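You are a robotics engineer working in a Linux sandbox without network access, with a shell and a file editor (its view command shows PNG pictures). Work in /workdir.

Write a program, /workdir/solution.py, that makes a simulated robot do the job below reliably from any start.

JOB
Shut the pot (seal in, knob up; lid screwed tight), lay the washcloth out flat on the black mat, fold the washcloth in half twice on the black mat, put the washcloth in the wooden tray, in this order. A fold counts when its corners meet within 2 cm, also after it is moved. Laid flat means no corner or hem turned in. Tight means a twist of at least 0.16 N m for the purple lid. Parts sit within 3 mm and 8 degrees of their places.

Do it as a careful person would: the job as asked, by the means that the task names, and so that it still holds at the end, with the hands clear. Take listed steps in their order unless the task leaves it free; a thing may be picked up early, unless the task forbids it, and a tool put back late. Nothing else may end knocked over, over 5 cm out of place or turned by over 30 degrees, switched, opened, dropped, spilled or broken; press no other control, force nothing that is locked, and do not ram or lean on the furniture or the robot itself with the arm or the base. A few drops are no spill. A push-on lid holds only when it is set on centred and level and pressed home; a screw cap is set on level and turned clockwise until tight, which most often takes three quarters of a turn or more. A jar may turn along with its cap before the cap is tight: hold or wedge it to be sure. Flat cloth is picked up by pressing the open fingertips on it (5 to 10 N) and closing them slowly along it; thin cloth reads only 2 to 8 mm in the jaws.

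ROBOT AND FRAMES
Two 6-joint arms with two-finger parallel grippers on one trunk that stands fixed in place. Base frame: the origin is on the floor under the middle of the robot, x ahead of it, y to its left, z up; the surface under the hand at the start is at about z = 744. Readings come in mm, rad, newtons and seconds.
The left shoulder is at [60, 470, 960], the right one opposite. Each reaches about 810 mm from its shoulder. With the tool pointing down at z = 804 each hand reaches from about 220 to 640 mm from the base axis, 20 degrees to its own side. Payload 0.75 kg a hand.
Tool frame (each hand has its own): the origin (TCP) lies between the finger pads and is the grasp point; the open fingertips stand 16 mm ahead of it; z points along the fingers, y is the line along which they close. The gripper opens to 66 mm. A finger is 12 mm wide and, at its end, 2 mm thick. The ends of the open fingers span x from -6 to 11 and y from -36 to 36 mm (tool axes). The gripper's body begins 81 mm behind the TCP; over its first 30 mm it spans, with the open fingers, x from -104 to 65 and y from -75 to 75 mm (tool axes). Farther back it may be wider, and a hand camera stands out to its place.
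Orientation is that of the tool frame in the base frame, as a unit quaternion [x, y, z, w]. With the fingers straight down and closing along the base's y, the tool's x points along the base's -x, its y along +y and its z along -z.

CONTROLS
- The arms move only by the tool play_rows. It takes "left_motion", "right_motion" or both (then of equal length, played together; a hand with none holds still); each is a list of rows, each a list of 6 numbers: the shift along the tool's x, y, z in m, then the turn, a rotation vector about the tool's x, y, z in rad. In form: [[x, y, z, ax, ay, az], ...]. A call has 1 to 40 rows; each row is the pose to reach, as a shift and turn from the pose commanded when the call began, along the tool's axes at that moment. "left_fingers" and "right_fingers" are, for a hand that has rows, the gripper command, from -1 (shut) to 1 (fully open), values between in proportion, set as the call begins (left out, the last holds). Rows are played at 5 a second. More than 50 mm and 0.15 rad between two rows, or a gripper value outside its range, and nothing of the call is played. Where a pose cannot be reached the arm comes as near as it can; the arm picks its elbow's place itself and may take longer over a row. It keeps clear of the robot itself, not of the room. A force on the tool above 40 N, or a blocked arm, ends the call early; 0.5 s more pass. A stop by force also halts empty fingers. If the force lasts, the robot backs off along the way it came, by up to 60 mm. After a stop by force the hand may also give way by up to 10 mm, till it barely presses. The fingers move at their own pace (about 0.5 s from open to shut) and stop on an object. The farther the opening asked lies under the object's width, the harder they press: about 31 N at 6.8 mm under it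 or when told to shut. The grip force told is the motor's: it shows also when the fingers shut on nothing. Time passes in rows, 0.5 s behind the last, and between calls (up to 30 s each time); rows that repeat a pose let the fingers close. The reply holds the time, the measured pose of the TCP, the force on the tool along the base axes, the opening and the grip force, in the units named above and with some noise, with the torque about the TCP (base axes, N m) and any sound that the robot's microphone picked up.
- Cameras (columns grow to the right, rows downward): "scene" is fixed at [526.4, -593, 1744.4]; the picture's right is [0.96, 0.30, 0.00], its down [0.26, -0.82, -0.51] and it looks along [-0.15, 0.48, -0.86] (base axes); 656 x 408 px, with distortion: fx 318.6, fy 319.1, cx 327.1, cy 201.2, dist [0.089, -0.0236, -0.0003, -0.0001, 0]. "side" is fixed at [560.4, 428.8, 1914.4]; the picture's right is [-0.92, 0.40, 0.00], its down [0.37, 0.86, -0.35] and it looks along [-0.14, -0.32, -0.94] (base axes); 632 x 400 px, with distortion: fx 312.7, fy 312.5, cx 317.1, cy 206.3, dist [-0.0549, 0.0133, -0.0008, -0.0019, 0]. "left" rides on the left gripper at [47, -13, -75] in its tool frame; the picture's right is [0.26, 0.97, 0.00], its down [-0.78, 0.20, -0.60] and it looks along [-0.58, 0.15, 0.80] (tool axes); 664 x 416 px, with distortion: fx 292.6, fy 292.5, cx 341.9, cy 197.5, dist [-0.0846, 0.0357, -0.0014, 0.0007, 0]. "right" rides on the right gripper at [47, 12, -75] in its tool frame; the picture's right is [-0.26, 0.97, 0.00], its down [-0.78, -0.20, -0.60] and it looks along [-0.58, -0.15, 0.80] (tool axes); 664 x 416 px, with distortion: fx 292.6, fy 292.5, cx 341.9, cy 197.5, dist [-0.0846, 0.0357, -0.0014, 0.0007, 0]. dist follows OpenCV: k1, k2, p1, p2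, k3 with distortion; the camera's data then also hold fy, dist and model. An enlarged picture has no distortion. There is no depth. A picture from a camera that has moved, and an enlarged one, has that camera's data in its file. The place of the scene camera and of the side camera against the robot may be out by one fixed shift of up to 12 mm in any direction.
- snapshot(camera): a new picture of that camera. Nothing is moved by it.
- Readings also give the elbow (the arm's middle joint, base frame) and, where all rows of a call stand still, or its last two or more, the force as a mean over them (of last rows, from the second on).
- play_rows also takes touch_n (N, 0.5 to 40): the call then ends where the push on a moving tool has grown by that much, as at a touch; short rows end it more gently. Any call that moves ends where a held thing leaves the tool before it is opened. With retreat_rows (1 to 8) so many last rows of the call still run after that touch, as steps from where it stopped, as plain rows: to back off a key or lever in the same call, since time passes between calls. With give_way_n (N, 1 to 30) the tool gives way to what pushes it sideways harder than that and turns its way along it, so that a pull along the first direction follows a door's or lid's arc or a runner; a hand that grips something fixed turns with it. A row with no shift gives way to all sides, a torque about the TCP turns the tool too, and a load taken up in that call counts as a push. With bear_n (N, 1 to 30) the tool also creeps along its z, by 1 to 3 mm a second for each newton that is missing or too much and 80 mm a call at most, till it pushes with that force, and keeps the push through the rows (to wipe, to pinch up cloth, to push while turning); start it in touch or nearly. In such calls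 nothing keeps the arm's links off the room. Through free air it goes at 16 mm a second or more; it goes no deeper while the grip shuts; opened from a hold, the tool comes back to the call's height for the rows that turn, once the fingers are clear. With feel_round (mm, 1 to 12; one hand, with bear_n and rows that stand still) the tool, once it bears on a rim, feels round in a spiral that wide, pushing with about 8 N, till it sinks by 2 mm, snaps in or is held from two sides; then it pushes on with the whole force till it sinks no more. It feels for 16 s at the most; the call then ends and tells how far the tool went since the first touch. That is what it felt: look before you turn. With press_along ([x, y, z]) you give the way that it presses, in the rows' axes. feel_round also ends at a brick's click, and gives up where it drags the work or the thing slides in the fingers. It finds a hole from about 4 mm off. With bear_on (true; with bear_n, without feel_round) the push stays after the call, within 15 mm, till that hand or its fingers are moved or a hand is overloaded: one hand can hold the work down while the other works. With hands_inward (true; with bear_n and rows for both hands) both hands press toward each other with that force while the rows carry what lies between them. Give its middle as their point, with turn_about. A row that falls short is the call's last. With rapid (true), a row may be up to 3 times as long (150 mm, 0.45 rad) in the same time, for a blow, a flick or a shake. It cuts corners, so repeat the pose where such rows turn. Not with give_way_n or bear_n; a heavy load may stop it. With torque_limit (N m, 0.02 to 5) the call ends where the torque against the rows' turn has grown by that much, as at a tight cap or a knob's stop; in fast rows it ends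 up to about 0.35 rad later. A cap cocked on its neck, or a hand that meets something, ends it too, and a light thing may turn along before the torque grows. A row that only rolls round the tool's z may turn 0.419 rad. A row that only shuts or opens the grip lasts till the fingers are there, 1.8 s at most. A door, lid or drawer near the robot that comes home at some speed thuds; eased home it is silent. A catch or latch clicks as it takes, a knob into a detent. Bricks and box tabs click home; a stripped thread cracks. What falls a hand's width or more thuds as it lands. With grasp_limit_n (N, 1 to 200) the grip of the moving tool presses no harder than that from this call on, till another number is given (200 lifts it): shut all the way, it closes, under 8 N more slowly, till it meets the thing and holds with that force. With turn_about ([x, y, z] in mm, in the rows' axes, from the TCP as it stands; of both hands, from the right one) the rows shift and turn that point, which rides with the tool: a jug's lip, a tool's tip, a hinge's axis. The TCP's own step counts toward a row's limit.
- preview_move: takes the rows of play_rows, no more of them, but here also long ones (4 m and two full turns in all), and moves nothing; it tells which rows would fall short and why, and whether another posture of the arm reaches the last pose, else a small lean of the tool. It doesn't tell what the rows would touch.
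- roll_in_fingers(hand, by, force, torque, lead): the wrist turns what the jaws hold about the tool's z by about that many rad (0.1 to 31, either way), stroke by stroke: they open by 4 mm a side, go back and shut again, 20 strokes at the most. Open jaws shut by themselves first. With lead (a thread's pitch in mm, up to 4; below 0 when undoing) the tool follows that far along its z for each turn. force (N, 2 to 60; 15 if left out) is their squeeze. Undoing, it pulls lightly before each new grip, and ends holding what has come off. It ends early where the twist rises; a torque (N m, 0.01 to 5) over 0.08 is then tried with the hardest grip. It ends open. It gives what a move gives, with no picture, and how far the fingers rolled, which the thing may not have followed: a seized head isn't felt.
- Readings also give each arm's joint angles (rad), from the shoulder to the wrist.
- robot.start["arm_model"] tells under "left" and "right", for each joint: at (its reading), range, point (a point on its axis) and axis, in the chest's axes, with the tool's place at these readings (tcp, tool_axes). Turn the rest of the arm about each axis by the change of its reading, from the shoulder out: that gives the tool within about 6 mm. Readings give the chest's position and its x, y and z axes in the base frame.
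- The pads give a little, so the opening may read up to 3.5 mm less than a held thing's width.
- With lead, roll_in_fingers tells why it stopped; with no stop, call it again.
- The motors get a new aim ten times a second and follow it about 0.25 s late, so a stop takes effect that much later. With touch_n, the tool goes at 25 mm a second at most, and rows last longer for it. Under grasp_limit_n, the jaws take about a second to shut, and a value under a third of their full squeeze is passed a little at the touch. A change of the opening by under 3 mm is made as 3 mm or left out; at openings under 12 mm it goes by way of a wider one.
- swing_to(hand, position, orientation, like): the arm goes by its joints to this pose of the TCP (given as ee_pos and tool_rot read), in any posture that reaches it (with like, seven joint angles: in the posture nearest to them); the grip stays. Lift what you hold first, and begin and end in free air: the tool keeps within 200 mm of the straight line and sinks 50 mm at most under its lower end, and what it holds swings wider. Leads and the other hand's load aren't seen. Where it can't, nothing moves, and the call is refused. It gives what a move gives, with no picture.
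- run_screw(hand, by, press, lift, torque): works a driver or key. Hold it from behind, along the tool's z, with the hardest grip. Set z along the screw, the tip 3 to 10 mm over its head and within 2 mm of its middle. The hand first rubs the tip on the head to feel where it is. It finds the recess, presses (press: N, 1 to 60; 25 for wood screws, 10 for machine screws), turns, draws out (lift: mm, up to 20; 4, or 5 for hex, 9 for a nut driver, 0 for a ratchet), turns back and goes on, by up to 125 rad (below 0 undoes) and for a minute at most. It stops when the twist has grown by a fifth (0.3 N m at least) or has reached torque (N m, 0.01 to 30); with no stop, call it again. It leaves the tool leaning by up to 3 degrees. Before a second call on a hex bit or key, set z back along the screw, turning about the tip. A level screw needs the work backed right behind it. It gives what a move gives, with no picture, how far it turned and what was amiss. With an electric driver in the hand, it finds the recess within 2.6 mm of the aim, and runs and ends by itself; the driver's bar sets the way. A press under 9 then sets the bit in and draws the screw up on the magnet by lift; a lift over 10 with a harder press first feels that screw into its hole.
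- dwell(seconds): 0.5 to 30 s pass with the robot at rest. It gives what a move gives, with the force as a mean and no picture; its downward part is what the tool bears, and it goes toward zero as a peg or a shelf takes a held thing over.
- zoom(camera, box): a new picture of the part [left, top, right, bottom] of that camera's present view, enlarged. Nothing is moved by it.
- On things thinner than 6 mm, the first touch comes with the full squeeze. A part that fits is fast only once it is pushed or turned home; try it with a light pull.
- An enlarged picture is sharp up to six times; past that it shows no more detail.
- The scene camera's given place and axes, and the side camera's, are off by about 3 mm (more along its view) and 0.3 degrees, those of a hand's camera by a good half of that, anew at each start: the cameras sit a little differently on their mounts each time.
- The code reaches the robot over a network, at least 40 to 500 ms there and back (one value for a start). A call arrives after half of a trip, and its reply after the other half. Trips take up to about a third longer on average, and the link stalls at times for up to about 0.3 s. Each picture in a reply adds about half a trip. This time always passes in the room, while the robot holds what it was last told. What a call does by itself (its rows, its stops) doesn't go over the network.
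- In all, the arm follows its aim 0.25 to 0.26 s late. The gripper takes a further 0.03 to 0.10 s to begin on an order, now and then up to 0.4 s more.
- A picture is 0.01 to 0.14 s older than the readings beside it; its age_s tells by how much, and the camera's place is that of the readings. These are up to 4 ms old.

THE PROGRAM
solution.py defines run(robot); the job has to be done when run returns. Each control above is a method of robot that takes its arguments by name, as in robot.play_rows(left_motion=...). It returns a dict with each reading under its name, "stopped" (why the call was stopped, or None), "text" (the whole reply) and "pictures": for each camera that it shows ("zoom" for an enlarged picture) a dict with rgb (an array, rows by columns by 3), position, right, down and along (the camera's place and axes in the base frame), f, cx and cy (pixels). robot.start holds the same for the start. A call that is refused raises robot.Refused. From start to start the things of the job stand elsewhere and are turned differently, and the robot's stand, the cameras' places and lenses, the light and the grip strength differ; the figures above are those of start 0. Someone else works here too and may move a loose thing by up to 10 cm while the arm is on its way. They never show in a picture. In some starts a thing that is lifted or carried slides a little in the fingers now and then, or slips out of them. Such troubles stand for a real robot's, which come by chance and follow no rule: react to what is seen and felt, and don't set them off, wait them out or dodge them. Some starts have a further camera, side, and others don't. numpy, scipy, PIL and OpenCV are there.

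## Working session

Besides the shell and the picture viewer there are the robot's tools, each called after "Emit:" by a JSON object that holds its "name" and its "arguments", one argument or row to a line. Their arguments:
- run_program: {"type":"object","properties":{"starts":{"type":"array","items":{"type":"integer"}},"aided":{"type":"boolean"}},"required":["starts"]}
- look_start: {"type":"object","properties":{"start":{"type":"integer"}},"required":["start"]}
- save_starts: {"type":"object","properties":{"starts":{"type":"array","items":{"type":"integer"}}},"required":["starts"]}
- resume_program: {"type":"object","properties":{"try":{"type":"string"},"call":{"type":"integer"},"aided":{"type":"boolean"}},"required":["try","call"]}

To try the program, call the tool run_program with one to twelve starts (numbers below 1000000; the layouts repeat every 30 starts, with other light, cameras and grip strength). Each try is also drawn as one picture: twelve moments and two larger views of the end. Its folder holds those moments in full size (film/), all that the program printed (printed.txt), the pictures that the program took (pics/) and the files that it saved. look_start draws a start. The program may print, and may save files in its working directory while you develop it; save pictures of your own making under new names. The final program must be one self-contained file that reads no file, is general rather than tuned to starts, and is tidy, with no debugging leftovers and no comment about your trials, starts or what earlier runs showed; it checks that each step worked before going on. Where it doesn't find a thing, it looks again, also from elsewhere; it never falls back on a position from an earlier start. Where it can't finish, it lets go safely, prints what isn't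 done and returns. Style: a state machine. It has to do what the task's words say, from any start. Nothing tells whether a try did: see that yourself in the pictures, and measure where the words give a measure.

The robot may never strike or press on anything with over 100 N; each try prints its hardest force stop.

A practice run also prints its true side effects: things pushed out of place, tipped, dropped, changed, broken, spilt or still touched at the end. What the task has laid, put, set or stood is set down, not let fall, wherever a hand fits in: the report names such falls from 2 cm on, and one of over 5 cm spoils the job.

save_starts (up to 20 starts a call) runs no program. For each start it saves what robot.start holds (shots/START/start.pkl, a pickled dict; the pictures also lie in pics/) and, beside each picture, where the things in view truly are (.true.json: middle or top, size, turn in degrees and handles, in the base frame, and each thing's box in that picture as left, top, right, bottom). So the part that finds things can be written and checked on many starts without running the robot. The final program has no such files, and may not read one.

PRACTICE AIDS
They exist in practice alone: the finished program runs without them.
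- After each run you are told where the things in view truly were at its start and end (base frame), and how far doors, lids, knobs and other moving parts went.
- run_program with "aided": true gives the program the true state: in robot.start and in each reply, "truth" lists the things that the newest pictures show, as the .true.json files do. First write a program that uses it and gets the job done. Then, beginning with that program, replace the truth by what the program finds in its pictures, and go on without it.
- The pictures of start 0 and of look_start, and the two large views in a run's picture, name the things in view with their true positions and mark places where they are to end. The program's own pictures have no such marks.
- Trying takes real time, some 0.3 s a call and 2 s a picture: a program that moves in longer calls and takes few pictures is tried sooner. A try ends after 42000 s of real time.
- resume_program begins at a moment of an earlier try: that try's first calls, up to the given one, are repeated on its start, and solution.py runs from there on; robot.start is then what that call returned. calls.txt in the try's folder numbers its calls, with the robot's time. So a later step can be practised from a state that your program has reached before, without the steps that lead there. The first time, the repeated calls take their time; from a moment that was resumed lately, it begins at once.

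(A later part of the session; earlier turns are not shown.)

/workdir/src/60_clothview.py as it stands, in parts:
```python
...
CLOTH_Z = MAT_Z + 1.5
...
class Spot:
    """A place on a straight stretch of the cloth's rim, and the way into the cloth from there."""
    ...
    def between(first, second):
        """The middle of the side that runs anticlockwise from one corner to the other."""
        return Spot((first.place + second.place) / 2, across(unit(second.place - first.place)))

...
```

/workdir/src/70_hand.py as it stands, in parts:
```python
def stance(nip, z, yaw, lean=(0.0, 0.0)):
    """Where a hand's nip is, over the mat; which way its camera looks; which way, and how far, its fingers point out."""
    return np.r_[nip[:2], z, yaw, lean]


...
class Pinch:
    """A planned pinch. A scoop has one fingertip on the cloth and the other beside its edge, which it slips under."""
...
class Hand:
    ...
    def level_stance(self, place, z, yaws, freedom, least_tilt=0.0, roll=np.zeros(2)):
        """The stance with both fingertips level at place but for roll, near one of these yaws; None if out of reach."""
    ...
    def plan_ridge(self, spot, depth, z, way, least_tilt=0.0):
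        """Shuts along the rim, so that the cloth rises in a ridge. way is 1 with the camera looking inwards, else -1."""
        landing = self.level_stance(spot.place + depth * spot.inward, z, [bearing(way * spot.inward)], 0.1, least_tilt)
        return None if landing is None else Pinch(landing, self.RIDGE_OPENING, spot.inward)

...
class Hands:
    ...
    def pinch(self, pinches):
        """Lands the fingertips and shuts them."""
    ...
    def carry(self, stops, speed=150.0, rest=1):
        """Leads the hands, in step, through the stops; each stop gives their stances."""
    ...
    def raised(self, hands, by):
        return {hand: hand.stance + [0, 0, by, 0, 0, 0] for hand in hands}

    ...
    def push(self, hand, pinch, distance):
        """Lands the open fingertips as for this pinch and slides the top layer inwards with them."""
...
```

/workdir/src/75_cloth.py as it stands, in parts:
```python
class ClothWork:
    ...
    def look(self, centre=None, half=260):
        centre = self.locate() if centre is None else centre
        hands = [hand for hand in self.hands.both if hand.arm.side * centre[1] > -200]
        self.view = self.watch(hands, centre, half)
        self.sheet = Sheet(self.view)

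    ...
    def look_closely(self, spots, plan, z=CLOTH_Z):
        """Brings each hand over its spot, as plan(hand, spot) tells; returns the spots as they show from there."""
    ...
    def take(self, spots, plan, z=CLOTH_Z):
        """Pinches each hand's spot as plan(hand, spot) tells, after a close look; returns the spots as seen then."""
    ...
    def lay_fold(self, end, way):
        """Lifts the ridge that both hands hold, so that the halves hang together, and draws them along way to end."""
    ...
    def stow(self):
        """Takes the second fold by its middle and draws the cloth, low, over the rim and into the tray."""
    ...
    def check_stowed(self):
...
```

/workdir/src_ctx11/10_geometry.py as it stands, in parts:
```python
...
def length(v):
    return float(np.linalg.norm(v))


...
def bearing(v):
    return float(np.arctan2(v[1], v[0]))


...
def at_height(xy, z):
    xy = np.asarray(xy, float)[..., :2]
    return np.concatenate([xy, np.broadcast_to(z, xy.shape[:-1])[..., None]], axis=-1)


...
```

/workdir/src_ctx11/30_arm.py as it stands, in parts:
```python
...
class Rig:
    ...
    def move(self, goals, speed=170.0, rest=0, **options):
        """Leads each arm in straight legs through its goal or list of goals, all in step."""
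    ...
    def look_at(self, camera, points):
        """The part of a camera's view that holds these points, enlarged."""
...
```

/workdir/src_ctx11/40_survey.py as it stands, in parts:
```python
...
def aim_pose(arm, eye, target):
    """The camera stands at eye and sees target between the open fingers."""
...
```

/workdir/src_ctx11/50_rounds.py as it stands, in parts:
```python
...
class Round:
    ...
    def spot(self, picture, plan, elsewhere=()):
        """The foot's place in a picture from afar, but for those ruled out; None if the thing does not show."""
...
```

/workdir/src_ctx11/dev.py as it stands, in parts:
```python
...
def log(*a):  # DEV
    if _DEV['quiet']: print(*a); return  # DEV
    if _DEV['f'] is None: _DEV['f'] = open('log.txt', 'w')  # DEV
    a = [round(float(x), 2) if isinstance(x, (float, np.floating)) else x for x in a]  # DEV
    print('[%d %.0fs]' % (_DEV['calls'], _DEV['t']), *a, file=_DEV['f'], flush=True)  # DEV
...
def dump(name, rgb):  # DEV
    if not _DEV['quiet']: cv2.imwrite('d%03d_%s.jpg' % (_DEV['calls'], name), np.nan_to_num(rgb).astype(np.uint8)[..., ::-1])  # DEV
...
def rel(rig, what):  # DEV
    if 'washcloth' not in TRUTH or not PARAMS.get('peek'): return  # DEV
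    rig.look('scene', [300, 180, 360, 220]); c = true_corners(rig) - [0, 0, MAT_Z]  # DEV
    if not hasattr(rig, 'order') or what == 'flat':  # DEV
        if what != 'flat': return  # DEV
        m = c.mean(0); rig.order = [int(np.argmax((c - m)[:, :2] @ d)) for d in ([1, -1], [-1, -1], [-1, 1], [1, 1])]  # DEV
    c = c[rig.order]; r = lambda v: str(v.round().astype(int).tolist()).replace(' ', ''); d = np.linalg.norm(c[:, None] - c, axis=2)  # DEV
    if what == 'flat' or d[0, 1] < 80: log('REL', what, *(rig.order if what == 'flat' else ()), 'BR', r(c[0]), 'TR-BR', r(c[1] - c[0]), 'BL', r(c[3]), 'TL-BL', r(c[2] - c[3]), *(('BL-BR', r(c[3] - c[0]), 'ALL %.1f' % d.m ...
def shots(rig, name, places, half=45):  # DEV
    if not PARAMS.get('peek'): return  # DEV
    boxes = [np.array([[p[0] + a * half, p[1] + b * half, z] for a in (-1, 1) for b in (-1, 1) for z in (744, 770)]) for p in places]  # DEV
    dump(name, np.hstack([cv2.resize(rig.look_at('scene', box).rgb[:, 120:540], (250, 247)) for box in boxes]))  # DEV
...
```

```bash
cd /workdir && ls runs/103*/ runs/104*/ | head -60; cat tools/flow.py; cat mk; sed -n 1,60p exp/m1.py | cut -c1-220; ls runs | sed -n '/079/,/082/p'
```

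```text
runs/103_start6/:
calls.txt
d106_view.jpg
d113_view.jpg
d114_view.jpg
d120_peek.jpg
d123_tent.jpg
d127_open.jpg
d129_peek.jpg
d131_light.jpg
d133_peek.jpg
d135_pulled.jpg
d139_peek.jpg
d142_hang.jpg
d150_view.jpg
d155_fold2.jpg
film
film.png
lags.pkl
log.txt
pics
pics.pkl
printed.txt
solution.py

runs/104_start6/:
calls.txt
d106_view.jpg
d113_view.jpg
d114_back.jpg
film
film.png
lags.pkl
log.txt
pics
pics.pkl
printed.txt
solution.py
import sys
from PIL import Image, ImageDraw
# flow layout: out scale files
def flow(files,out,scale=1.0,W=1500):
    ims=[Image.open(f).convert('RGB') for f in files]
    ims=[i.resize((int(i.width*scale*(0.6 if i.width==664 else 1)),int(i.height*scale*(0.6 if i.width==664 else 1))),Image.LANCZOS) for i in ims]
    x=y=h=0;pos=[]
    for i in ims:
        if x+i.width>W and x: x=0;y+=h+3;h=0
        pos.append((x,y));x+=i.width+3;h=max(h,i.height)
    M=Image.new('RGB',(max(p[0]+i.width for p,i in zip(pos,ims)),y+h))
    for f,i,p in zip(files,ims,pos):
        t=f.split('start')[-1].replace('.jpg','').replace('_view',''); d=ImageDraw.Draw(i); d.rectangle((0,0,6*len(t)+4,11),fill=(0,0,0)); d.text((2,0),t,fill=(255,255,0)); M.paste(i,p)
    M.save(out)
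flow(sys.argv[2:],'/workdir/viz/a.png',float(sys.argv[1]))
#!/bin/bash
# dev build: mk 'key=value, ...' [extra files]
cd /workdir; P="$1"; shift
(cat src/10_geometry.py src/dev.py src/[2-9]*.py "$@"; echo "PARAMS.update(dict($P))  # DEV") > solution.py; python3 -m py_compile solution.py
def plan_ridge(hand, spot, depth, opening, z, ways, least_tilt=0.0):
    yaws = [bearing(way * spot.inward) for way in ways]
    landing = hand.level_stance(spot.place + depth * spot.inward, z, yaws, 0.1, least_tilt)
    return None if landing is None else Pinch(landing, opening, spot.inward)
def mid(a, b):
    s = Spot((a.place + b.place) / 2, across(unit(b.place - a.place)))
    def seen_in(view, s=s):
        o = view.outline[view.clear] - s.place; n = o @ s.inward; t = o @ across(s.inward)
        k = (np.abs(t) < 25) & (np.abs(n) < 20)
        r = Spot(s.place + np.median(n[k]) * s.inward, s.inward); r.seen_in = lambda v: seen_in(v, r)
        return r
    s.seen_in = seen_in
    return s
def lay_fold(self, P, end, way, axis):
    hands, left, right = self.hands, self.left, self.right
    span = left.stance[:2] - right.stance[:2]; turned = wrap(axis - bearing(span)); width = length(span) + P.get('wider', 0)
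    first = {h: h.stance for h in hands.both}
    def at(back, z, lean=0.0):
        return {h: stance(end - back * way + h.arm.side * width / 2 * heading(axis), z, first[h][3] + turned, first[h][4:] - lean * way) for h in hands.both}
    run = P.get('run', 195); L = P.get('lean', 0.0)
    hands.carry([hands.raised(hands.both, 60), hands.raised(hands.both, 175), at(run, 175)], 120, rest=4)
    show_hands(self.rig, 'hang', 130); log_cloth(self.rig)
    hands.carry([at(run - 10, 135), at(run - 60, 98, L / 2), at(45, 40, L), at(0, P.get('z', 9), L)], 100, rest=2)
    show_hands(self.rig, 'laid', 170)
    hands.lay_corners({h: way for h in hands.both}, P.get('bz', 8), P.get('far', 20))
def fold1(self, P):
    s, hands, left, right = self.sheet, self.hands, self.left, self.right
    rel(self.rig, 'flat')
    self.take({left: mid(s.far_left, s.near_left), right: mid(s.near_right, s.far_right)}, lambda h, sp: plan_ridge(h, sp, P.get('depth', 12), P.get('w', 36), 1.5, (1,)))
    end = np.array([max(self.mat.centre[0] - 185, 345), 45.0])
    lay_fold(self, P, end, np.array([-1.0, 0]), np.pi / 2)
    self.look(end + [65, 0], [140, 210]); s = self.sheet
    shots(self.rig, 'fold1', s.places)
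def fold2(self, P):
    s, hands, left, right = self.sheet, self.hands, self.left, self.right
    def plan(h, sp):
        if h is right: return plan_ridge(h, sp, P.get('sdepth', 10), P.get('sw', 40), 3, (1,), P.get('stilt', 0.5))
        if P['mode'] == 'ridge': return plan_ridge(h, sp, P.get('depth', 6), P.get('w', 40), 2.5, (-1,))
        return h.plan_scoop(sp, thickness=P['thick'], ways=(1,), depth=P['d'], freedom=0.0)
    spots = {left: mid(s.far_right, s.far_left), right: mid(s.near_left, s.near_right)}
    if P.get('drag'):
        sp = self.take({right: spots[right]}, plan, CLOTH_Z + 2)[right]; rel(self.rig, 'spine'); hem = spots[left]; before = right.stance[:2].copy()
        box = np.array([[s.middle[0] + a * 90, s.middle[1] + b * 160, 750] for a in (-1, 1) for b in (-1, 1)])
        dump('ridge', self.rig.look_at('left', box).rgb)
        hands.carry([hands.raised([right], 4), {right: right.stance + np.r_[-P['drag'] * sp.inward, P.get('lift', 5), 0, 0, 0]}], 40, rest=2); rel(self.rig, 'dragged')
        dump('ridge', self.rig.look_at('left', box).rgb); dump('ridge', self.rig.look_at('scene', box).rgb)
        hem = Spot(hem.place + right.place[:2] - before, hem.inward); pin = plan(left, hem)
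        self.rig.move({left.arm: left.exact_pose(pin.stance, pin.nip).shifted([20, 0, 70])}, rest=1)
        hands.pinch({left: pin})
    elif P.get('push'):
        hands.hover({left: plan(left, spots[left])})
        spots[left] = spots[left].seen_in(self.see(['left'], spots[left].place + 20 * spots[left].inward, 80, CLOTH_Z + 2))
        arm, sp = left.arm, spots[left]
        pin = plan_ridge(left, sp, P.get('pd', 10), P.get('pw', 40), 3, (-1,))
        hands.land({left: pin}); rel(self.rig, 'landed')
        goal = left.exact_pose(pin.stance, pin.nip).shifted(at_height(P['push'] * sp.inward, 0.0))
        self.rig.move({arm: [arm.pushing(goal, -P.get('pf', 4) * UP)]}, speed=30, rest=2, touching=True); log('pushed', arm.pose.p - goal.p, arm.force); rel(self.rig, 'pushed')
        self.rig.move({arm: [goal.shifted(5 * UP), goal.shifted(30 * UP)]}, speed=60); rel(self.rig, 'lifted')
        hands.hover({h: plan(h, spots[h]) for h in spots}); self.see([arm.name], sp.place + 20 * sp.inward, 80, CLOTH_Z + 2); shots(self.rig, 'pushed', [sp.place])
        hands.pinch({h: plan(h, spots[h]) for h in spots})
079_start12
080_start12
081_start12
082_start12
```

```bash
cd /workdir && python3 tools/flow.py 1.1 runs/103_start6/d123_tent.jpg runs/103_start6/d127_open.jpg runs/104_start6/d114_back.jpg $(ls runs/079_start12/*ridge*.jpg runs/080_start12/*ridge*.jpg 2>/dev/null | head -6); G='REL|VAR|shut' W=170 ./lg 079; G='REL|VAR|shut' W=170 ./lg 080;  G='REL|VAR|shut' W=170 ./lg 103
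```

```text
== runs/079_start12/
== runs/080_start12/
== runs/103_start6/
```

View /workdir/viz/a.png

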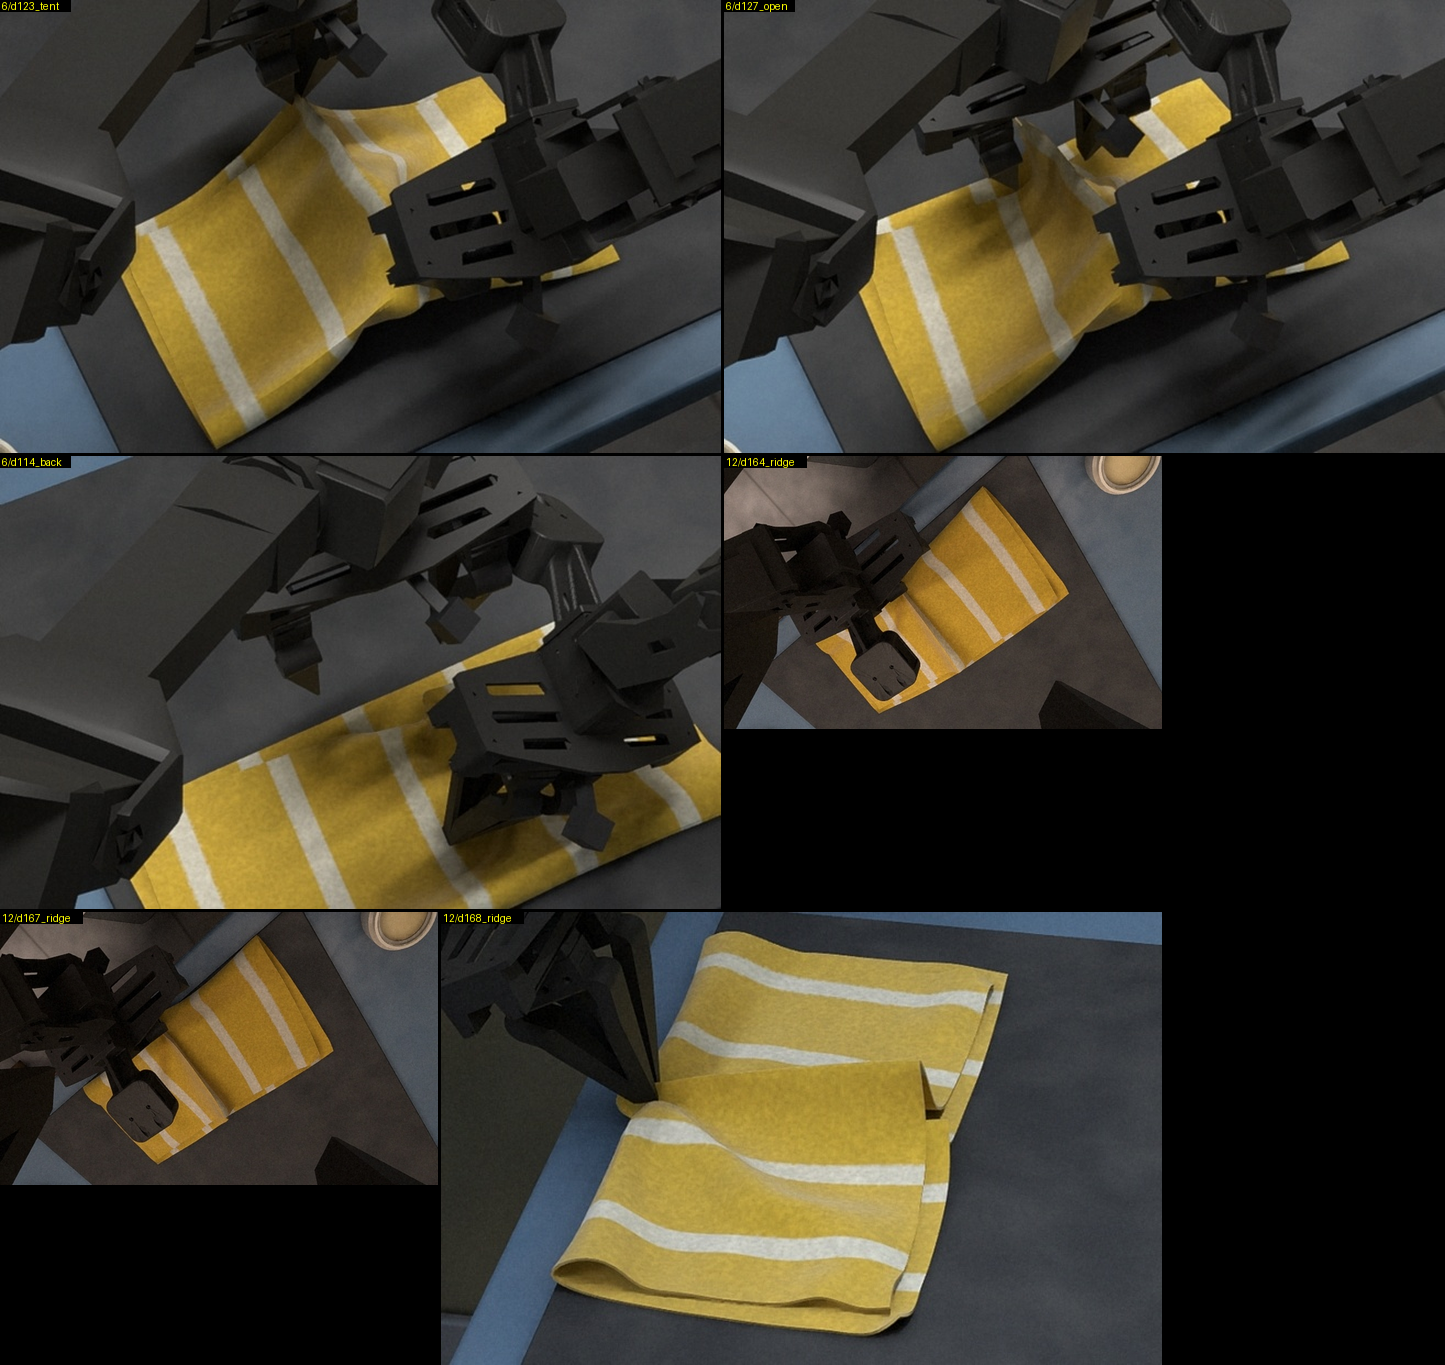

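```bash
cd /workdir
cat > exp/n3.py <<'E'
F = dict(rd=2, rt=0.1, path=[(0, 50), (0, 90), (0, 125)])
def snap(rig, name, centre, half=120):
    box = np.array([[centre[0] + a * half * .8, centre[1] + b * half * 1.2, z] for a in (-1, 1) for b in (-1, 1) for z in (744, 830)])
    dump(name, np.hstack([rig.look_at(c, box).rgb for c in ('scene', 'left')])); rel(rig, name)
def experiment(job):
    self = job.cloth; rig = job.rig; hands = self.hands
    sheet, left, right = self.sheet, self.left, self.right
    rel(rig, 'start')
    edge, spine = Spot.between(sheet.far_right, sheet.far_left), Spot.between(sheet.near_left, sheet.near_right)
    eye = at_height(edge.place + [90, 190], 900.0)
    rig.move({left.arm: aim_pose(left.arm, eye, at_height(sheet.middle, 770.0))}, rest=1)
    spine = self.take({right: spine}, lambda h, s: h.plan_ridge(s, F['rd'], 2, 1, F['rt']), CLOTH_Z + 2)[right]
    first = right.stance.copy()
    for dx, z in F['path']:
        hands.carry([{right: np.r_[first[:2] + dx * spine.inward, z, first[3:]]}], 80, rest=2)
        snap(rig, 'h%d_%d' % (z, dx), sheet.middle)
E
echo "['106', dict(), dict(path=[(12,45),(35,80),(65,105),(95,120)])]" > queue.txt
./mk 'peek=1,queue=1' exp/n3.py; grep -n "def aim_pose" -A12 src/*.py; cat lg
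```

```text
src/40_survey.py:24:def aim_pose(arm, eye, target):
src/40_survey.py-25-    """The camera stands at eye and sees target between the open fingers."""
src/40_survey.py-26-    sight = unit([0, 0, FINGER_TIP] - arm.mount.p)
src/40_survey.py-27-    side = unit(np.cross(sight, np.cross([0, 1, 0], sight)))
src/40_survey.py-28-    line = unit(target - eye)
src/40_survey.py-29-    axes = tool_axes(bearing(line), np.arccos(-line[2])) @ np.array([np.cross(side, sight), side, sight])
src/40_survey.py-30-    return Pose(eye - axes @ arm.mount.p, axes)
src/40_survey.py-31-
src/40_survey.py-32-
src/40_survey.py-33-def watch_pose(arm, target, distance=540.0):
src/40_survey.py-34-    """The camera sees target from this distance, from as steeply above as it can, just short of the fingertips."""
src/40_survey.py-35-    target = at_height(target, MAT_Z)
src/40_survey.py-36-    beyond = target + at_height(0.13 * distance * heading(arm.azimuth(target)), 0.0)
#!/bin/bash
# lg RUNDIR... : short log ; X=extra pattern to drop, G=pattern to keep
cd /workdir; for r in "$@"; do for d in runs/$r*/; do echo "== $d"; grep -v "view area\|variant\|checkp\|calibrate\|told: {'stopped\|  T \|${X:-zzzz}" $d/log.txt -h | grep "${G:-.}" | cut -c1-${W:-190} | awk '{k=$0; sub(/^\[[^]]*\] /,"",k); if(k!=p)print; p=k}'; done; done
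```

Emit:
{"name": "resume_program", "arguments": {
  "try": "099_start6",
  "call": 103,
  "aided": true
}}

```text
start 6: the program ran to its end; ended at 182 s after 11 calls; force stops 0; side effects: washcloth is still touched; picture: runs/106_start6/film.png
truly, at the start (base frame, mm): body butter pot middle [339.0, 287.0, 766.0], turned 37.0 degrees; white seal middle [325.0, 370.0, 746.0], turned 32.0 degrees; purple lid middle [331.0, 462.0, 750.0], turned 60.0 degrees; washcloth middle [572.0, 396.0, 761.0], its own corners [[605.0, 395.0, 743.0], [622.0, 312.0, 747.0], [533.0, 378.0, 741.0], [511.0, 536.0, 752.0]], 26% lying open; black mat top [490.0, 0.0, 744.0], turned -90.0 degrees; cloth tray top [465.0, -400.0, 746.0], turned -85.0 degrees
truly, at the end (base frame, mm): body butter pot middle [339.0, 287.0, 766.0], turned 37.0 degrees; white seal middle [325.0, 370.0, 746.0], turned 32.0 degrees; purple lid middle [331.0, 462.0, 750.0], turned 60.0 degrees; washcloth middle [391.0, 53.0, 755.0], its own corners [[457.0, -82.0, 747.0], [460.0, -87.0, 745.0], [453.0, 193.0, 745.0], [445.0, 179.0, 759.0]], 45% lying open; black mat top [490.0, 0.0, 744.0], turned -90.0 degrees; cloth tray top [465.0, -400.0, 746.0], turned -85.0 degrees
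EXC
```

Emit:
{"name": "resume_program", "arguments": {
  "try": "099_start6",
  "call": 103,
  "aided": true
}}

```text
start 6: the program ran to its end; ended at 182 s after 11 calls; force stops 0; side effects: washcloth is still touched; picture: runs/107_start6/film.png
truly, at the start (base frame, mm): body butter pot middle [339.0, 287.0, 766.0], turned 37.0 degrees; white seal middle [325.0, 370.0, 746.0], turned 32.0 degrees; purple lid middle [331.0, 462.0, 750.0], turned 60.0 degrees; washcloth middle [572.0, 396.0, 761.0], its own corners [[605.0, 395.0, 743.0], [622.0, 312.0, 747.0], [533.0, 378.0, 741.0], [511.0, 536.0, 752.0]], 26% lying open; black mat top [490.0, 0.0, 744.0], turned -90.0 degrees; cloth tray top [465.0, -400.0, 746.0], turned -85.0 degrees
truly, at the end (base frame, mm): body butter pot middle [339.0, 287.0, 766.0], turned 37.0 degrees; white seal middle [325.0, 370.0, 746.0], turned 32.0 degrees; purple lid middle [331.0, 462.0, 750.0], turned 60.0 degrees; washcloth middle [399.0, 52.0, 754.0], its own corners [[464.0, -87.0, 747.0], [467.0, -92.0, 745.0], [457.0, 197.0, 745.0], [450.0, 184.0, 759.0]], 46% lying open; black mat top [490.0, 0.0, 744.0], turned -90.0 degrees; cloth tray top [465.0, -400.0, 746.0], turned -85.0 degrees
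EXC
```

```bash
cd /workdir && ./lg 106 | tail -22
```

```text
[104 166s] REL start BR [480,-105,2] TR-BR [-3,3,-1] BL [472,187,15] TL-BL [-1,5,-14]
[107 174s] cloth [[480, -105, 2], [477, -102, 1], [471, 192, 1], [472, 187, 15]] open 0.5 top 15.0 pairs 15 all 297
[107 174s]   close look right [335.8  44.5] [ 4.9 -0. ] err [-131.4 -142.3]
[109 178s]   landed right [342.8  44.4   2. ] off [-0.8  0.7  1.6] yaw -0.45 lean [ 5.7 -0. ] roll 5.74 [-2.2 -4.6 10.5]
[110 180s]   shut right 6.4 moved [-3.1  2.4  1.3] roll 5.51 [-1.  -1.1 11.1]
[111 180s] cloth [[469, -98, 3], [471, -102, 1], [465, 192, 1], [456, 177, 15]] open 0.48 top 20.0 pairs 22 all 294
[112 182s]   carried right 2.0 [338.9  44.9  43.7] off [-0.8 -2.  -6.3] yaw -0.45 tilt 8.86
[114 182s] Traceback (most recent call last):
  File "solution.py", line 244, in dev_run
    if 'experiment' in globals(): return experiment(job)  # DEV
                                         ~~~~~~~~~~^^^^^
  File "solution.py", line 2196, in experiment
    snap(rig, 'h%d_%d' % (z, dx), sheet.middle)
    ~~~~^^^^^^^^^^^^^^^^^^^^^^^^^^^^^^^^^^^^^^^
  File "solution.py", line 2184, in snap
    dump(name, np.hstack([rig.look_at(c, box).rgb for c in ('scene', 'left')])); rel(rig, name)
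               ~~~~~~~~~^^^^^^^^^^^^^^^^^^^^^^^^^^^^^^^^^^^^^^^^^^^^^^^^^^^^^^
    return _nx.concatenate(arrs, 1, dtype=dtype, casting=casting)
           ~~~~~~~~~~~~~~~^^^^^^^^^^^^^^^^^^^^^^^^^^^^^^^^^^^^^^^
ValueError: all the input array dimensions except for the concatenation axis must match exactly, but along dimension 0, the array at index 0 has size 412 and the array at index 1 has size 41
[114 182s] real seconds 26.47
```

```bash
cd /workdir && sed -i "s/np.hstack(\[rig.look_at(c, box).rgb for c in ('scene', 'left')\])/np.hstack([cv2.resize(rig.look_at(c, box).rgb, (600, 375)) for c in ('scene', 'left')])/" exp/n3.py
echo "['108', dict(rd=5), dict(rd=5, path=[(12,45),(35,80),(65,105),(95,120)])]" > queue.txt
./mk 'peek=1,queue=1' exp/n3.py
```

```text
(no output)
```

Emit:
{"name": "resume_program", "arguments": {
  "try": "099_start6",
  "call": 103,
  "aided": true
}}

```text
start 6: the program ran to its end; ended at 188 s after 20 calls; force stops 0; side effects: washcloth is still touched; picture: runs/108_start6/film.png
truly, at the start (base frame, mm): body butter pot middle [339.0, 287.0, 766.0], turned 37.0 degrees; white seal middle [325.0, 370.0, 746.0], turned 32.0 degrees; purple lid middle [331.0, 462.0, 750.0], turned 60.0 degrees; washcloth middle [572.0, 396.0, 761.0], its own corners [[605.0, 395.0, 743.0], [622.0, 312.0, 747.0], [533.0, 378.0, 741.0], [511.0, 536.0, 752.0]], 26% lying open; black mat top [490.0, 0.0, 744.0], turned -90.0 degrees; cloth tray top [465.0, -400.0, 746.0], turned -85.0 degrees
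truly, at the end (base frame, mm): body butter pot middle [339.0, 287.0, 766.0], turned 37.0 degrees; white seal middle [325.0, 370.0, 746.0], turned 32.0 degrees; purple lid middle [331.0, 462.0, 750.0], turned 60.0 degrees; washcloth middle [373.0, 53.0, 791.0], its own corners [[420.0, -17.0, 747.0], [422.0, -34.0, 745.0], [420.0, 154.0, 745.0], [418.0, 129.0, 756.0]], 26% lying open; black mat top [490.0, 0.0, 744.0], turned -90.0 degrees; cloth tray top [465.0, -400.0, 746.0], turned -85.0 degrees
```

Emit:
{"name": "resume_program", "arguments": {
  "try": "099_start6",
  "call": 103,
  "aided": true
}}

```text
start 6: the program ran to its end; ended at 190 s after 24 calls; force stops 0; side effects: washcloth is still touched; picture: runs/109_start6/film.png
truly, at the start (base frame, mm): body butter pot middle [339.0, 287.0, 766.0], turned 37.0 degrees; white seal middle [325.0, 370.0, 746.0], turned 32.0 degrees; purple lid middle [331.0, 462.0, 750.0], turned 60.0 degrees; washcloth middle [572.0, 396.0, 761.0], its own corners [[605.0, 395.0, 743.0], [622.0, 312.0, 747.0], [533.0, 378.0, 741.0], [511.0, 536.0, 752.0]], 26% lying open; black mat top [490.0, 0.0, 744.0], turned -90.0 degrees; cloth tray top [465.0, -400.0, 746.0], turned -85.0 degrees
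truly, at the end (base frame, mm): body butter pot middle [339.0, 287.0, 766.0], turned 37.0 degrees; white seal middle [325.0, 370.0, 746.0], turned 32.0 degrees; purple lid middle [331.0, 462.0, 750.0], turned 60.0 degrees; washcloth middle [440.0, 52.0, 785.0], its own corners [[446.0, -52.0, 747.0], [440.0, -69.0, 745.0], [433.0, 178.0, 745.0], [459.0, 143.0, 756.0]], 27% lying open; black mat top [490.0, 0.0, 744.0], turned -90.0 degrees; cloth tray top [465.0, -400.0, 746.0], turned -85.0 degrees
```

```bash
cd /workdir && G='REL\|shut\|carried\|Error' ./lg 108 109; python3 tools/flow.py 0.62 runs/108_start6/d*_h*.jpg runs/109_start6/d*_h*.jpg
```

```text
== runs/108_start6/
[104 166s] REL start BR [480,-105,2] TR-BR [-3,3,-1] BL [472,187,15] TL-BL [-1,5,-14]
[110 180s]   shut right 3.3 moved [-1.7 -0.2  1.3] roll 5.62 [-1.4 -3.3 11.9]
[112 182s]   carried right 2.0 [343.1  42.4  44.6] off [-0.7 -1.8 -5.4] yaw -0.45 tilt 9.05
[115 182s] REL h50_0 BR [467,-88,3] TR-BR [2,-10,-2] BL [450,169,14] TL-BL [10,18,-13]
[116 185s]   carried right 2.0 [343.7  45.   92.9] off [-0.1  0.8  2.9] yaw -0.45 tilt 11.05
[119 185s] REL h90_0 BR [445,-62,3] TR-BR [2,-12,-2] BL [436,147,13] TL-BL [7,23,-12]
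[120 187s]   carried right 2.0 [344.1  44.5 125.9] off [0.4 0.3 0.9] yaw -0.45 tilt 12.45
[123 187s] REL h125_0 BR [424,-26,3] TR-BR [2,-17,-2] BL [422,120,12] TL-BL [2,25,-11]
== runs/109_start6/
[104 166s] REL start BR [480,-105,2] TR-BR [-3,3,-1] BL [472,187,15] TL-BL [-1,5,-14]
[110 180s]   shut right 3.5 moved [-1.1  1.7  1.4] roll 5.51 [ 0.7  2.1 12.2]
[112 182s]   carried right 2.9 [355.   46.7  39.4] off [-1.3  0.7 -5.6] yaw -0.45 tilt 10.23
[115 182s] REL h45_12 BR [468,-96,3] TR-BR [3,-6,-2] BL [458,178,15] TL-BL [7,14,-14]
[116 184s]   carried right 2.9 [379.7  43.7  80.1] off [ 0.4 -2.1  0.1] yaw -0.45 tilt 15.99
[119 184s] REL h80_35 BR [458,-89,3] TR-BR [3,-10,-2] BL [453,162,15] TL-BL [0,25,-14]
[120 187s]   carried right 2.9 [407.9  44.7 104.6] off [-1.4 -0.9 -0.4] yaw -0.45 tilt 19.07
[123 187s] REL h105_65 BR [449,-78,3] TR-BR [1,-12,-2] BL [456,145,13] TL-BL [-13,35,-12]
[124 190s]   carried right 2.0 [439.   46.7 119. ] off [-0.4  1.4 -1. ] yaw -0.45 tilt 24.47
[127 190s] REL h120_95 BR [450,-61,3] TR-BR [-6,-17,-2] BL [463,134,12] TL-BL [-26,35,-11]
```

View /workdir/viz/a.png

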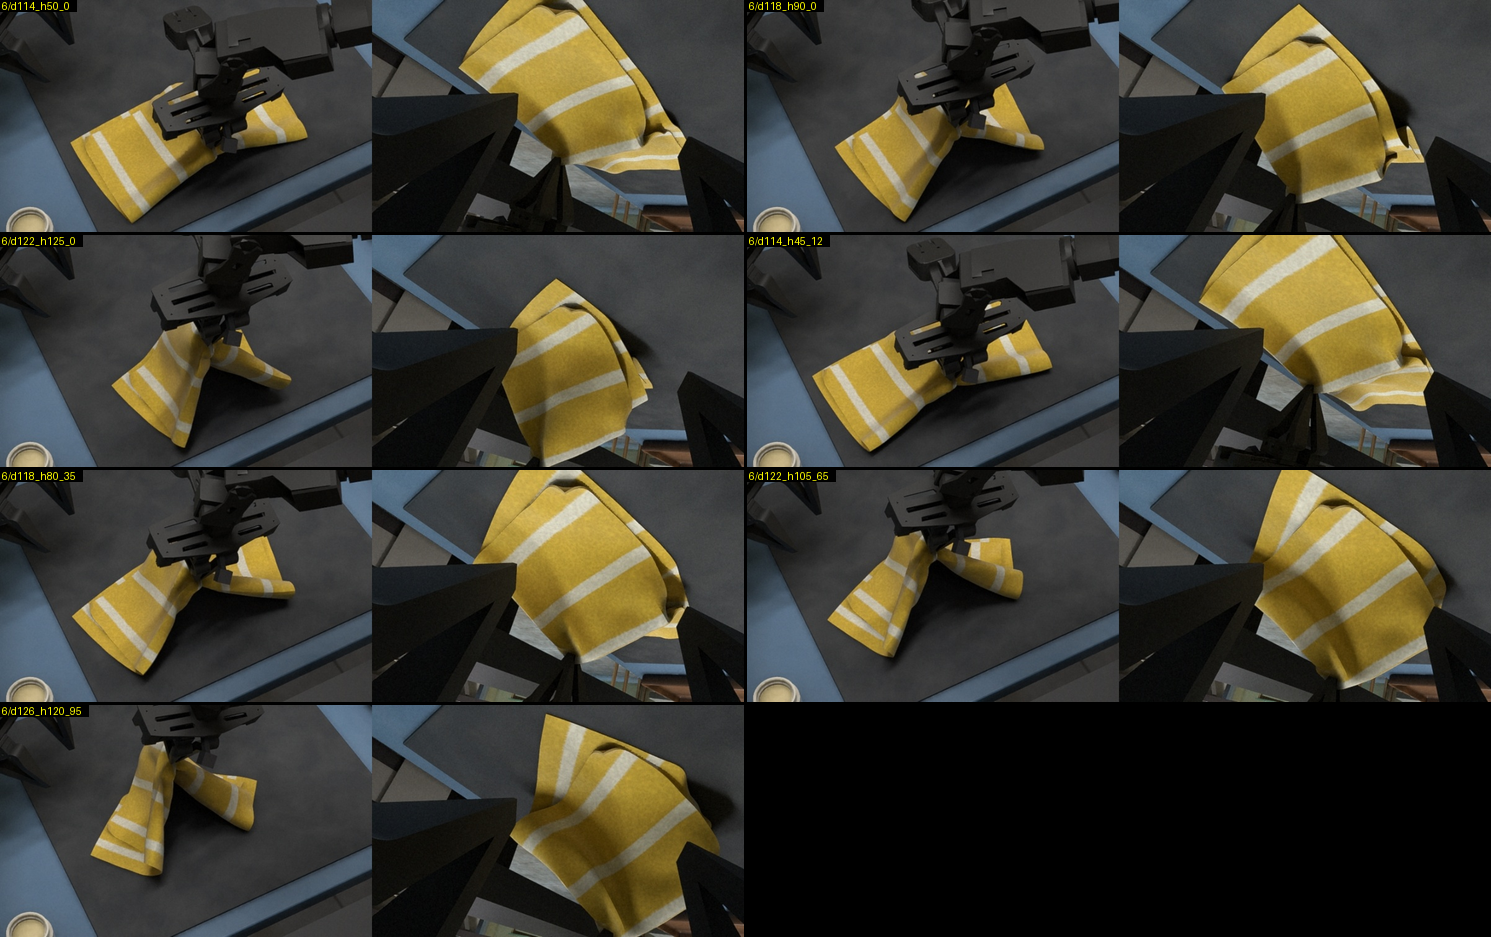

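```bash
cd /workdir
cat > exp/n4.py <<'E'
F = dict(push=28, ld=3.5, sd=17, draw=12, rt=0.45, rr=0.08, steep=0, roll=0.4, stow=0, order='both', press=6)
def snap(rig, name, centre, half=110):
    box = np.array([[centre[0] + a * half, centre[1] + b * half * .6, z] for a in (-1, 1) for b in (-1, 1) for z in (744, 800)])
    dump(name, rig.look_at('scene', box).rgb); rel(rig, name)
def experiment(job):
    self = job.cloth; rig = job.rig; hands = self.hands
    sheet, left, right = self.sheet, self.left, self.right
    rel(rig, 'start')
    edge, spine = Spot.between(sheet.far_right, sheet.far_left), Spot.between(sheet.near_left, sheet.near_right)
    def plan(hand, spot):
        if hand is left:
            return hand.plan_ridge(spot, F['ld'], 2, -1, 0.15)
        opening = F['sd'] + 8; middle = spot.place + (F['sd'] - opening / 2) * spot.inward
        landing = hand.level_stance(middle, 1.75, [bearing(spot.inward) + np.pi / 2], 0.0, F['rt'], roll=F['rr'] * spot.inward)
        return Pinch(landing, opening, spot.inward, F['draw'] * spot.inward, F['press'])
    spots = self.look_closely({left: edge}, plan, CLOTH_Z + 2)
    hands.push(left, left.plan_ridge(spots[left], 12, 3, -1, 0.15), F['push'])
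    spots.update(self.look_closely({left: spots[left]}, plan, CLOTH_Z + 1)); rel(rig, 'pushed')
    spots.update(self.look_closely({right: spine}, plan, CLOTH_Z + 5))
    hands.pinch({h: plan(h, s) for h, s in spots.items()}); rel(rig, 'pinched')
    l, r = left.stance.copy(), right.stance.copy(); span = length(l[:2] - r[:2]); log('span', span)
    l[5] -= F['roll']
    def at(s, z, dx=0.0): return np.r_[s[:2] + dx * spine.inward, z, s[3:]]
    if F['steep']:
        h = F['steep']; run = np.sqrt(span ** 2 - h ** 2)
        hands.carry([{left: at(l, 20), right: at(r, 40)}, {left: at(l, 25, -(span - run) / 2), right: at(r, 25 + h, (span - run) / 2)}], 80, rest=2); snap(rig, 'steep', sheet.middle)
        hands.carry([{left: at(l, 165, -(span - run) / 2), right: at(r, 165 + h, (span - run) / 2)}], 80, rest=2); rel(rig, 'steep2')
        hands.carry([{left: at(l, 175), right: at(r, 175)}], 80)
        hands.raised = lambda hs, by: {h: at(h.stance, 175) for h in hs}
    else:
        hands.carry([{left: at(l, 40), right: at(r, 40)}], 80)
        hands.raised = lambda hs, by: {h: at(h.stance, by) for h in hs}
    end = np.array([sheet.middle[0], -25.0])
    self.lay_fold(end, self.RIGHTWARDS)
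    self.look(end - 60 * self.RIGHTWARDS, 150)
    rel(rig, "fold2"); shots(rig, "fold2", self.sheet.places)
    if F['stow']: self.stow(); self.check_stowed()
E
echo "['110', dict(), dict(steep=80)]" > queue.txt
./mk 'peek=1,queue=1' exp/n4.py
```

```text
(no output)
```

Emit:
{"name": "resume_program", "arguments": {
  "try": "099_start6",
  "call": 103,
  "aided": true
}}

```text
start 6: the program ran to its end; ended at 214 s after 34 calls; force stops 0; side effects: none; picture: runs/110_start6/film.png
truly, at the start (base frame, mm): body butter pot middle [339.0, 287.0, 766.0], turned 37.0 degrees; white seal middle [325.0, 370.0, 746.0], turned 32.0 degrees; purple lid middle [331.0, 462.0, 750.0], turned 60.0 degrees; washcloth middle [572.0, 396.0, 761.0], its own corners [[605.0, 395.0, 743.0], [622.0, 312.0, 747.0], [533.0, 378.0, 741.0], [511.0, 536.0, 752.0]], 26% lying open; black mat top [490.0, 0.0, 744.0], turned -90.0 degrees; cloth tray top [465.0, -400.0, 746.0], turned -85.0 degrees
truly, at the end (base frame, mm): body butter pot middle [339.0, 287.0, 766.0], turned 37.0 degrees; white seal middle [325.0, 370.0, 746.0], turned 32.0 degrees; purple lid middle [331.0, 462.0, 750.0], turned 60.0 degrees; washcloth middle [404.0, 46.0, 748.0], its own corners [[489.0, 102.0, 747.0], [488.0, 103.0, 749.0], [464.0, 116.0, 748.0], [459.0, 113.0, 764.0]], 27% lying open; black mat top [490.0, 0.0, 744.0], turned -90.0 degrees; cloth tray top [465.0, -400.0, 746.0], turned -85.0 degrees
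```

```bash
cd /workdir && G='REL\|shut\|carried\|Error\|slid\|stop\|landed\|close\|rouble' ./lg 110; python3 tools/flow.py 0.8 runs/110_start6/d*.jpg
```

```text
== runs/110_start6/
[104 166s] REL start BR [480,-105,2] TR-BR [-3,3,-1] BL [472,187,15] TL-BL [-1,5,-14]
[106 170s]   close look left [477.8  45.7] [4.3 0. ] err [  10. -141.]
[109 176s]   slid [-24.7   2.4  -0.2] [ 7.7 -5.9  3.1]
[112 179s]   close look left [482.1  45.8] [-4.6 -0.1] err [  10.4 -141.1]
[113 179s] REL pushed BR [480,-97,2] TR-BR [-3,-5,-1] BL [467,187,13] TL-BL [4,5,-12]
[115 183s]   close look right [335.8  44.5] [-3.3  0. ] err [-134.7 -142.3]
[117 188s]   landed left [474.1  45.7   2. ] off [0.8 0.4 0.9] yaw 0.66 lean [8.6 0.1] roll -8.64 [-0.6  1.9 10.6]
[117 188s]   landed right [337.   44.5   1.8] off [1.2 3.1 1.7] yaw 89.55 lean [ 4.8 25.7] roll 3.2 [ -9.4 -16.6  18. ]
[118 194s]   shut left 3.3 moved [0.7 0.6 0.2] roll -8.53 [ 1.5 -1.  12.1]
[118 194s]   shut right 2.0 moved [5.1 5.2 2. ] roll 3.96 [-5.4 -7.1 12.3]
[121 194s] REL pinched BR [487,-83,2] TR-BR [-1,-3,-1] BL [472,175,14] TL-BL [6,2,-13]
[122 197s]   carried left 2.6 [473.1  47.8  34.5] off [-1.6  1.6 -5.5] yaw 0.66 tilt 24.03
[122 197s]   carried right 2.0 [343.7  50.8  37.3] off [ 1.5  1.2 -2.7] yaw 89.55 tilt 26.28
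[123 201s]   carried left 2.6 [471.9 169.8 176.7] off [-1.2 -0.2  1.7] yaw 2.13 tilt 25.29
[123 201s]   carried right 2.0 [341.9 168.8 178.6] off [ 1.4 -1.2  3.6] yaw 91.02 tilt 46.79
[125 201s] REL hang BR [494,158,53] TR-BR [0,3,-5] BL [440,192,54] TL-BL [7,-13,-6] BL-BR [-54,34,1] ALL 63.8 xy 63.8
[126 206s]   carried left 3.1 [472.3 -24.9  13.8] off [-0.9  0.1 -0.2] yaw 2.13 tilt 23.61
[126 206s]   carried right 2.0 [339.8 -23.7  13.9] off [-0.7  1.3 -0.1] yaw 91.02 tilt 26.51
[133 212s] REL fold2 BR [493,93,3] TR-BR [-1,1,2] BL [463,104,20] TL-BL [5,3,-16] BL-BR [-30,11,17] ALL 36.2 xy 32.0
```

View /workdir/viz/a.png

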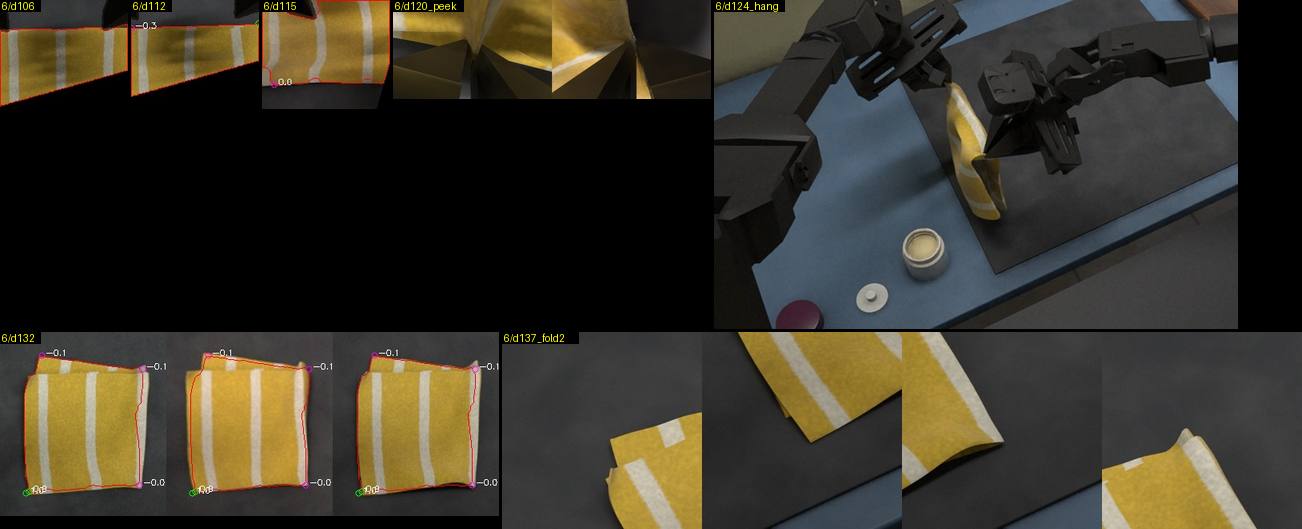

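```bash
cd /workdir
cat > exp/n5.py <<'E'
F = dict(push=28, ld=3.5, rd=2, rt=0.5, roll=0.4, stow=0, order='A', fwd=18, fd=22, lift=0, rz=2)
def snap(rig, name, centre, half=110):
    box = np.array([[centre[0] + a * half, centre[1] + b * half * .6, z] for a in (-1, 1) for b in (-1, 1) for z in (744, 800)])
    dump(name, rig.look_at('scene', box).rgb); rel(rig, name)
def experiment(job):
    self = job.cloth; rig = job.rig; hands = self.hands
    sheet, left, right = self.sheet, self.left, self.right
    rel(rig, 'start')
    edge, spine = Spot.between(sheet.far_right, sheet.far_left), Spot.between(sheet.near_left, sheet.near_right)
    def plan(hand, spot):
        if hand is left:
            return hand.plan_ridge(spot, F['ld'], 2, -1, 0.15)
        return hand.plan_ridge(spot, F['rd'], F['rz'], 1, F['rt'])
    def open_end(edge):
        edge = self.look_closely({left: edge}, plan, CLOTH_Z + 2)[left]
        if F['push']:
            hands.push(left, left.plan_ridge(edge, 12, 3, -1, 0.15), F['push'])
            edge = self.look_closely({left: edge}, plan, CLOTH_Z + 1)[left]
        snap(rig, 'pushed', edge.place, 70)
        hands.pinch({left: plan(left, edge)}); rel(rig, 'L pinched')
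    if F['order'] == 'A':
        self.take({right: spine}, plan, CLOTH_Z + 4); rel(rig, 'R pinched')
        if F['lift']: hands.carry([hands.raised([right], F['lift'])], 80)
        open_end(edge)
    else:
        open_end(edge)
        spine = self.look_closely({right: spine}, plan, CLOTH_Z + 4)[right]
        hands.push(right, right.plan_ridge(spine, F['fd'], 3, 1, F['rt']), F['fwd']); rel(rig, 'forward')
        self.take({right: spine}, plan, CLOTH_Z + 4); rel(rig, 'R pinched')
    l, r = left.stance.copy(), right.stance.copy(); span = length(l[:2] - r[:2]); log('span', span)
    l[5] -= F['roll']; r[5] += F['roll']
    def at(s, z, dx=0.0): return np.r_[s[:2] + dx * spine.inward, z, s[3:]]
    hands.carry([{left: at(l, 40), right: at(r, 40)}], 80)
    hands.raised = lambda hs, by: {h: at(h.stance, by) for h in hs}
    end = np.array([sheet.middle[0], -25.0])
    self.lay_fold(end, self.RIGHTWARDS)
    self.look(end - 60 * self.RIGHTWARDS, 150)
    rel(rig, "fold2"); shots(rig, "fold2", self.sheet.places)
    if F['stow']: self.stow(); self.check_stowed()
E
echo "['111', dict(), dict(order='B')]" > queue.txt
./mk 'peek=1,queue=1' exp/n5.py
```

```text
(no output)
```

Emit:
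{"name": "resume_program", "arguments": {
  "try": "099_start6",
  "call": 103,
  "aided": true
}}

```text
start 6: the program ran to its end; ended at 186 s after 11 calls; force stops 1, the hardest at 49 N; side effects: washcloth is still touched; picture: runs/111_start6/film.png
truly, at the start (base frame, mm): body butter pot middle [339.0, 287.0, 766.0], turned 37.0 degrees; white seal middle [325.0, 370.0, 746.0], turned 32.0 degrees; purple lid middle [331.0, 462.0, 750.0], turned 60.0 degrees; washcloth middle [572.0, 396.0, 761.0], its own corners [[605.0, 395.0, 743.0], [622.0, 312.0, 747.0], [533.0, 378.0, 741.0], [511.0, 536.0, 752.0]], 26% lying open; black mat top [490.0, 0.0, 744.0], turned -90.0 degrees; cloth tray top [465.0, -400.0, 746.0], turned -85.0 degrees
truly, at the end (base frame, mm): body butter pot middle [339.0, 287.0, 766.0], turned 37.0 degrees; white seal middle [325.0, 370.0, 746.0], turned 32.0 degrees; purple lid middle [331.0, 462.0, 750.0], turned 60.0 degrees; washcloth middle [400.0, 53.0, 748.0], its own corners [[466.0, -88.0, 747.0], [468.0, -93.0, 745.0], [461.0, 201.0, 745.0], [452.0, 186.0, 759.0]], 47% lying open; black mat top [490.0, 0.0, 744.0], turned -90.0 degrees; cloth tray top [465.0, -400.0, 746.0], turned -85.0 degrees
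EXC
```

Emit:
{"name": "resume_program", "arguments": {
  "try": "099_start6",
  "call": 103,
  "aided": true
}}

```text
start 6: the program ran to its end; ended at 195 s after 19 calls; force stops 0; side effects: washcloth is still touched; picture: runs/112_start6/film.png
truly, at the start (base frame, mm): body butter pot middle [339.0, 287.0, 766.0], turned 37.0 degrees; white seal middle [325.0, 370.0, 746.0], turned 32.0 degrees; purple lid middle [331.0, 462.0, 750.0], turned 60.0 degrees; washcloth middle [572.0, 396.0, 761.0], its own corners [[605.0, 395.0, 743.0], [622.0, 312.0, 747.0], [533.0, 378.0, 741.0], [511.0, 536.0, 752.0]], 26% lying open; black mat top [490.0, 0.0, 744.0], turned -90.0 degrees; cloth tray top [465.0, -400.0, 746.0], turned -85.0 degrees
truly, at the end (base frame, mm): body butter pot middle [339.0, 287.0, 766.0], turned 37.0 degrees; white seal middle [325.0, 370.0, 746.0], turned 32.0 degrees; purple lid middle [331.0, 462.0, 750.0], turned 60.0 degrees; washcloth middle [407.0, 54.0, 747.0], its own corners [[483.0, -78.0, 746.0], [483.0, -76.0, 745.0], [478.0, 186.0, 745.0], [473.0, 183.0, 758.0]], 48% lying open; black mat top [490.0, 0.0, 744.0], turned -90.0 degrees; cloth tray top [465.0, -400.0, 746.0], turned -85.0 degrees
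EXC
```

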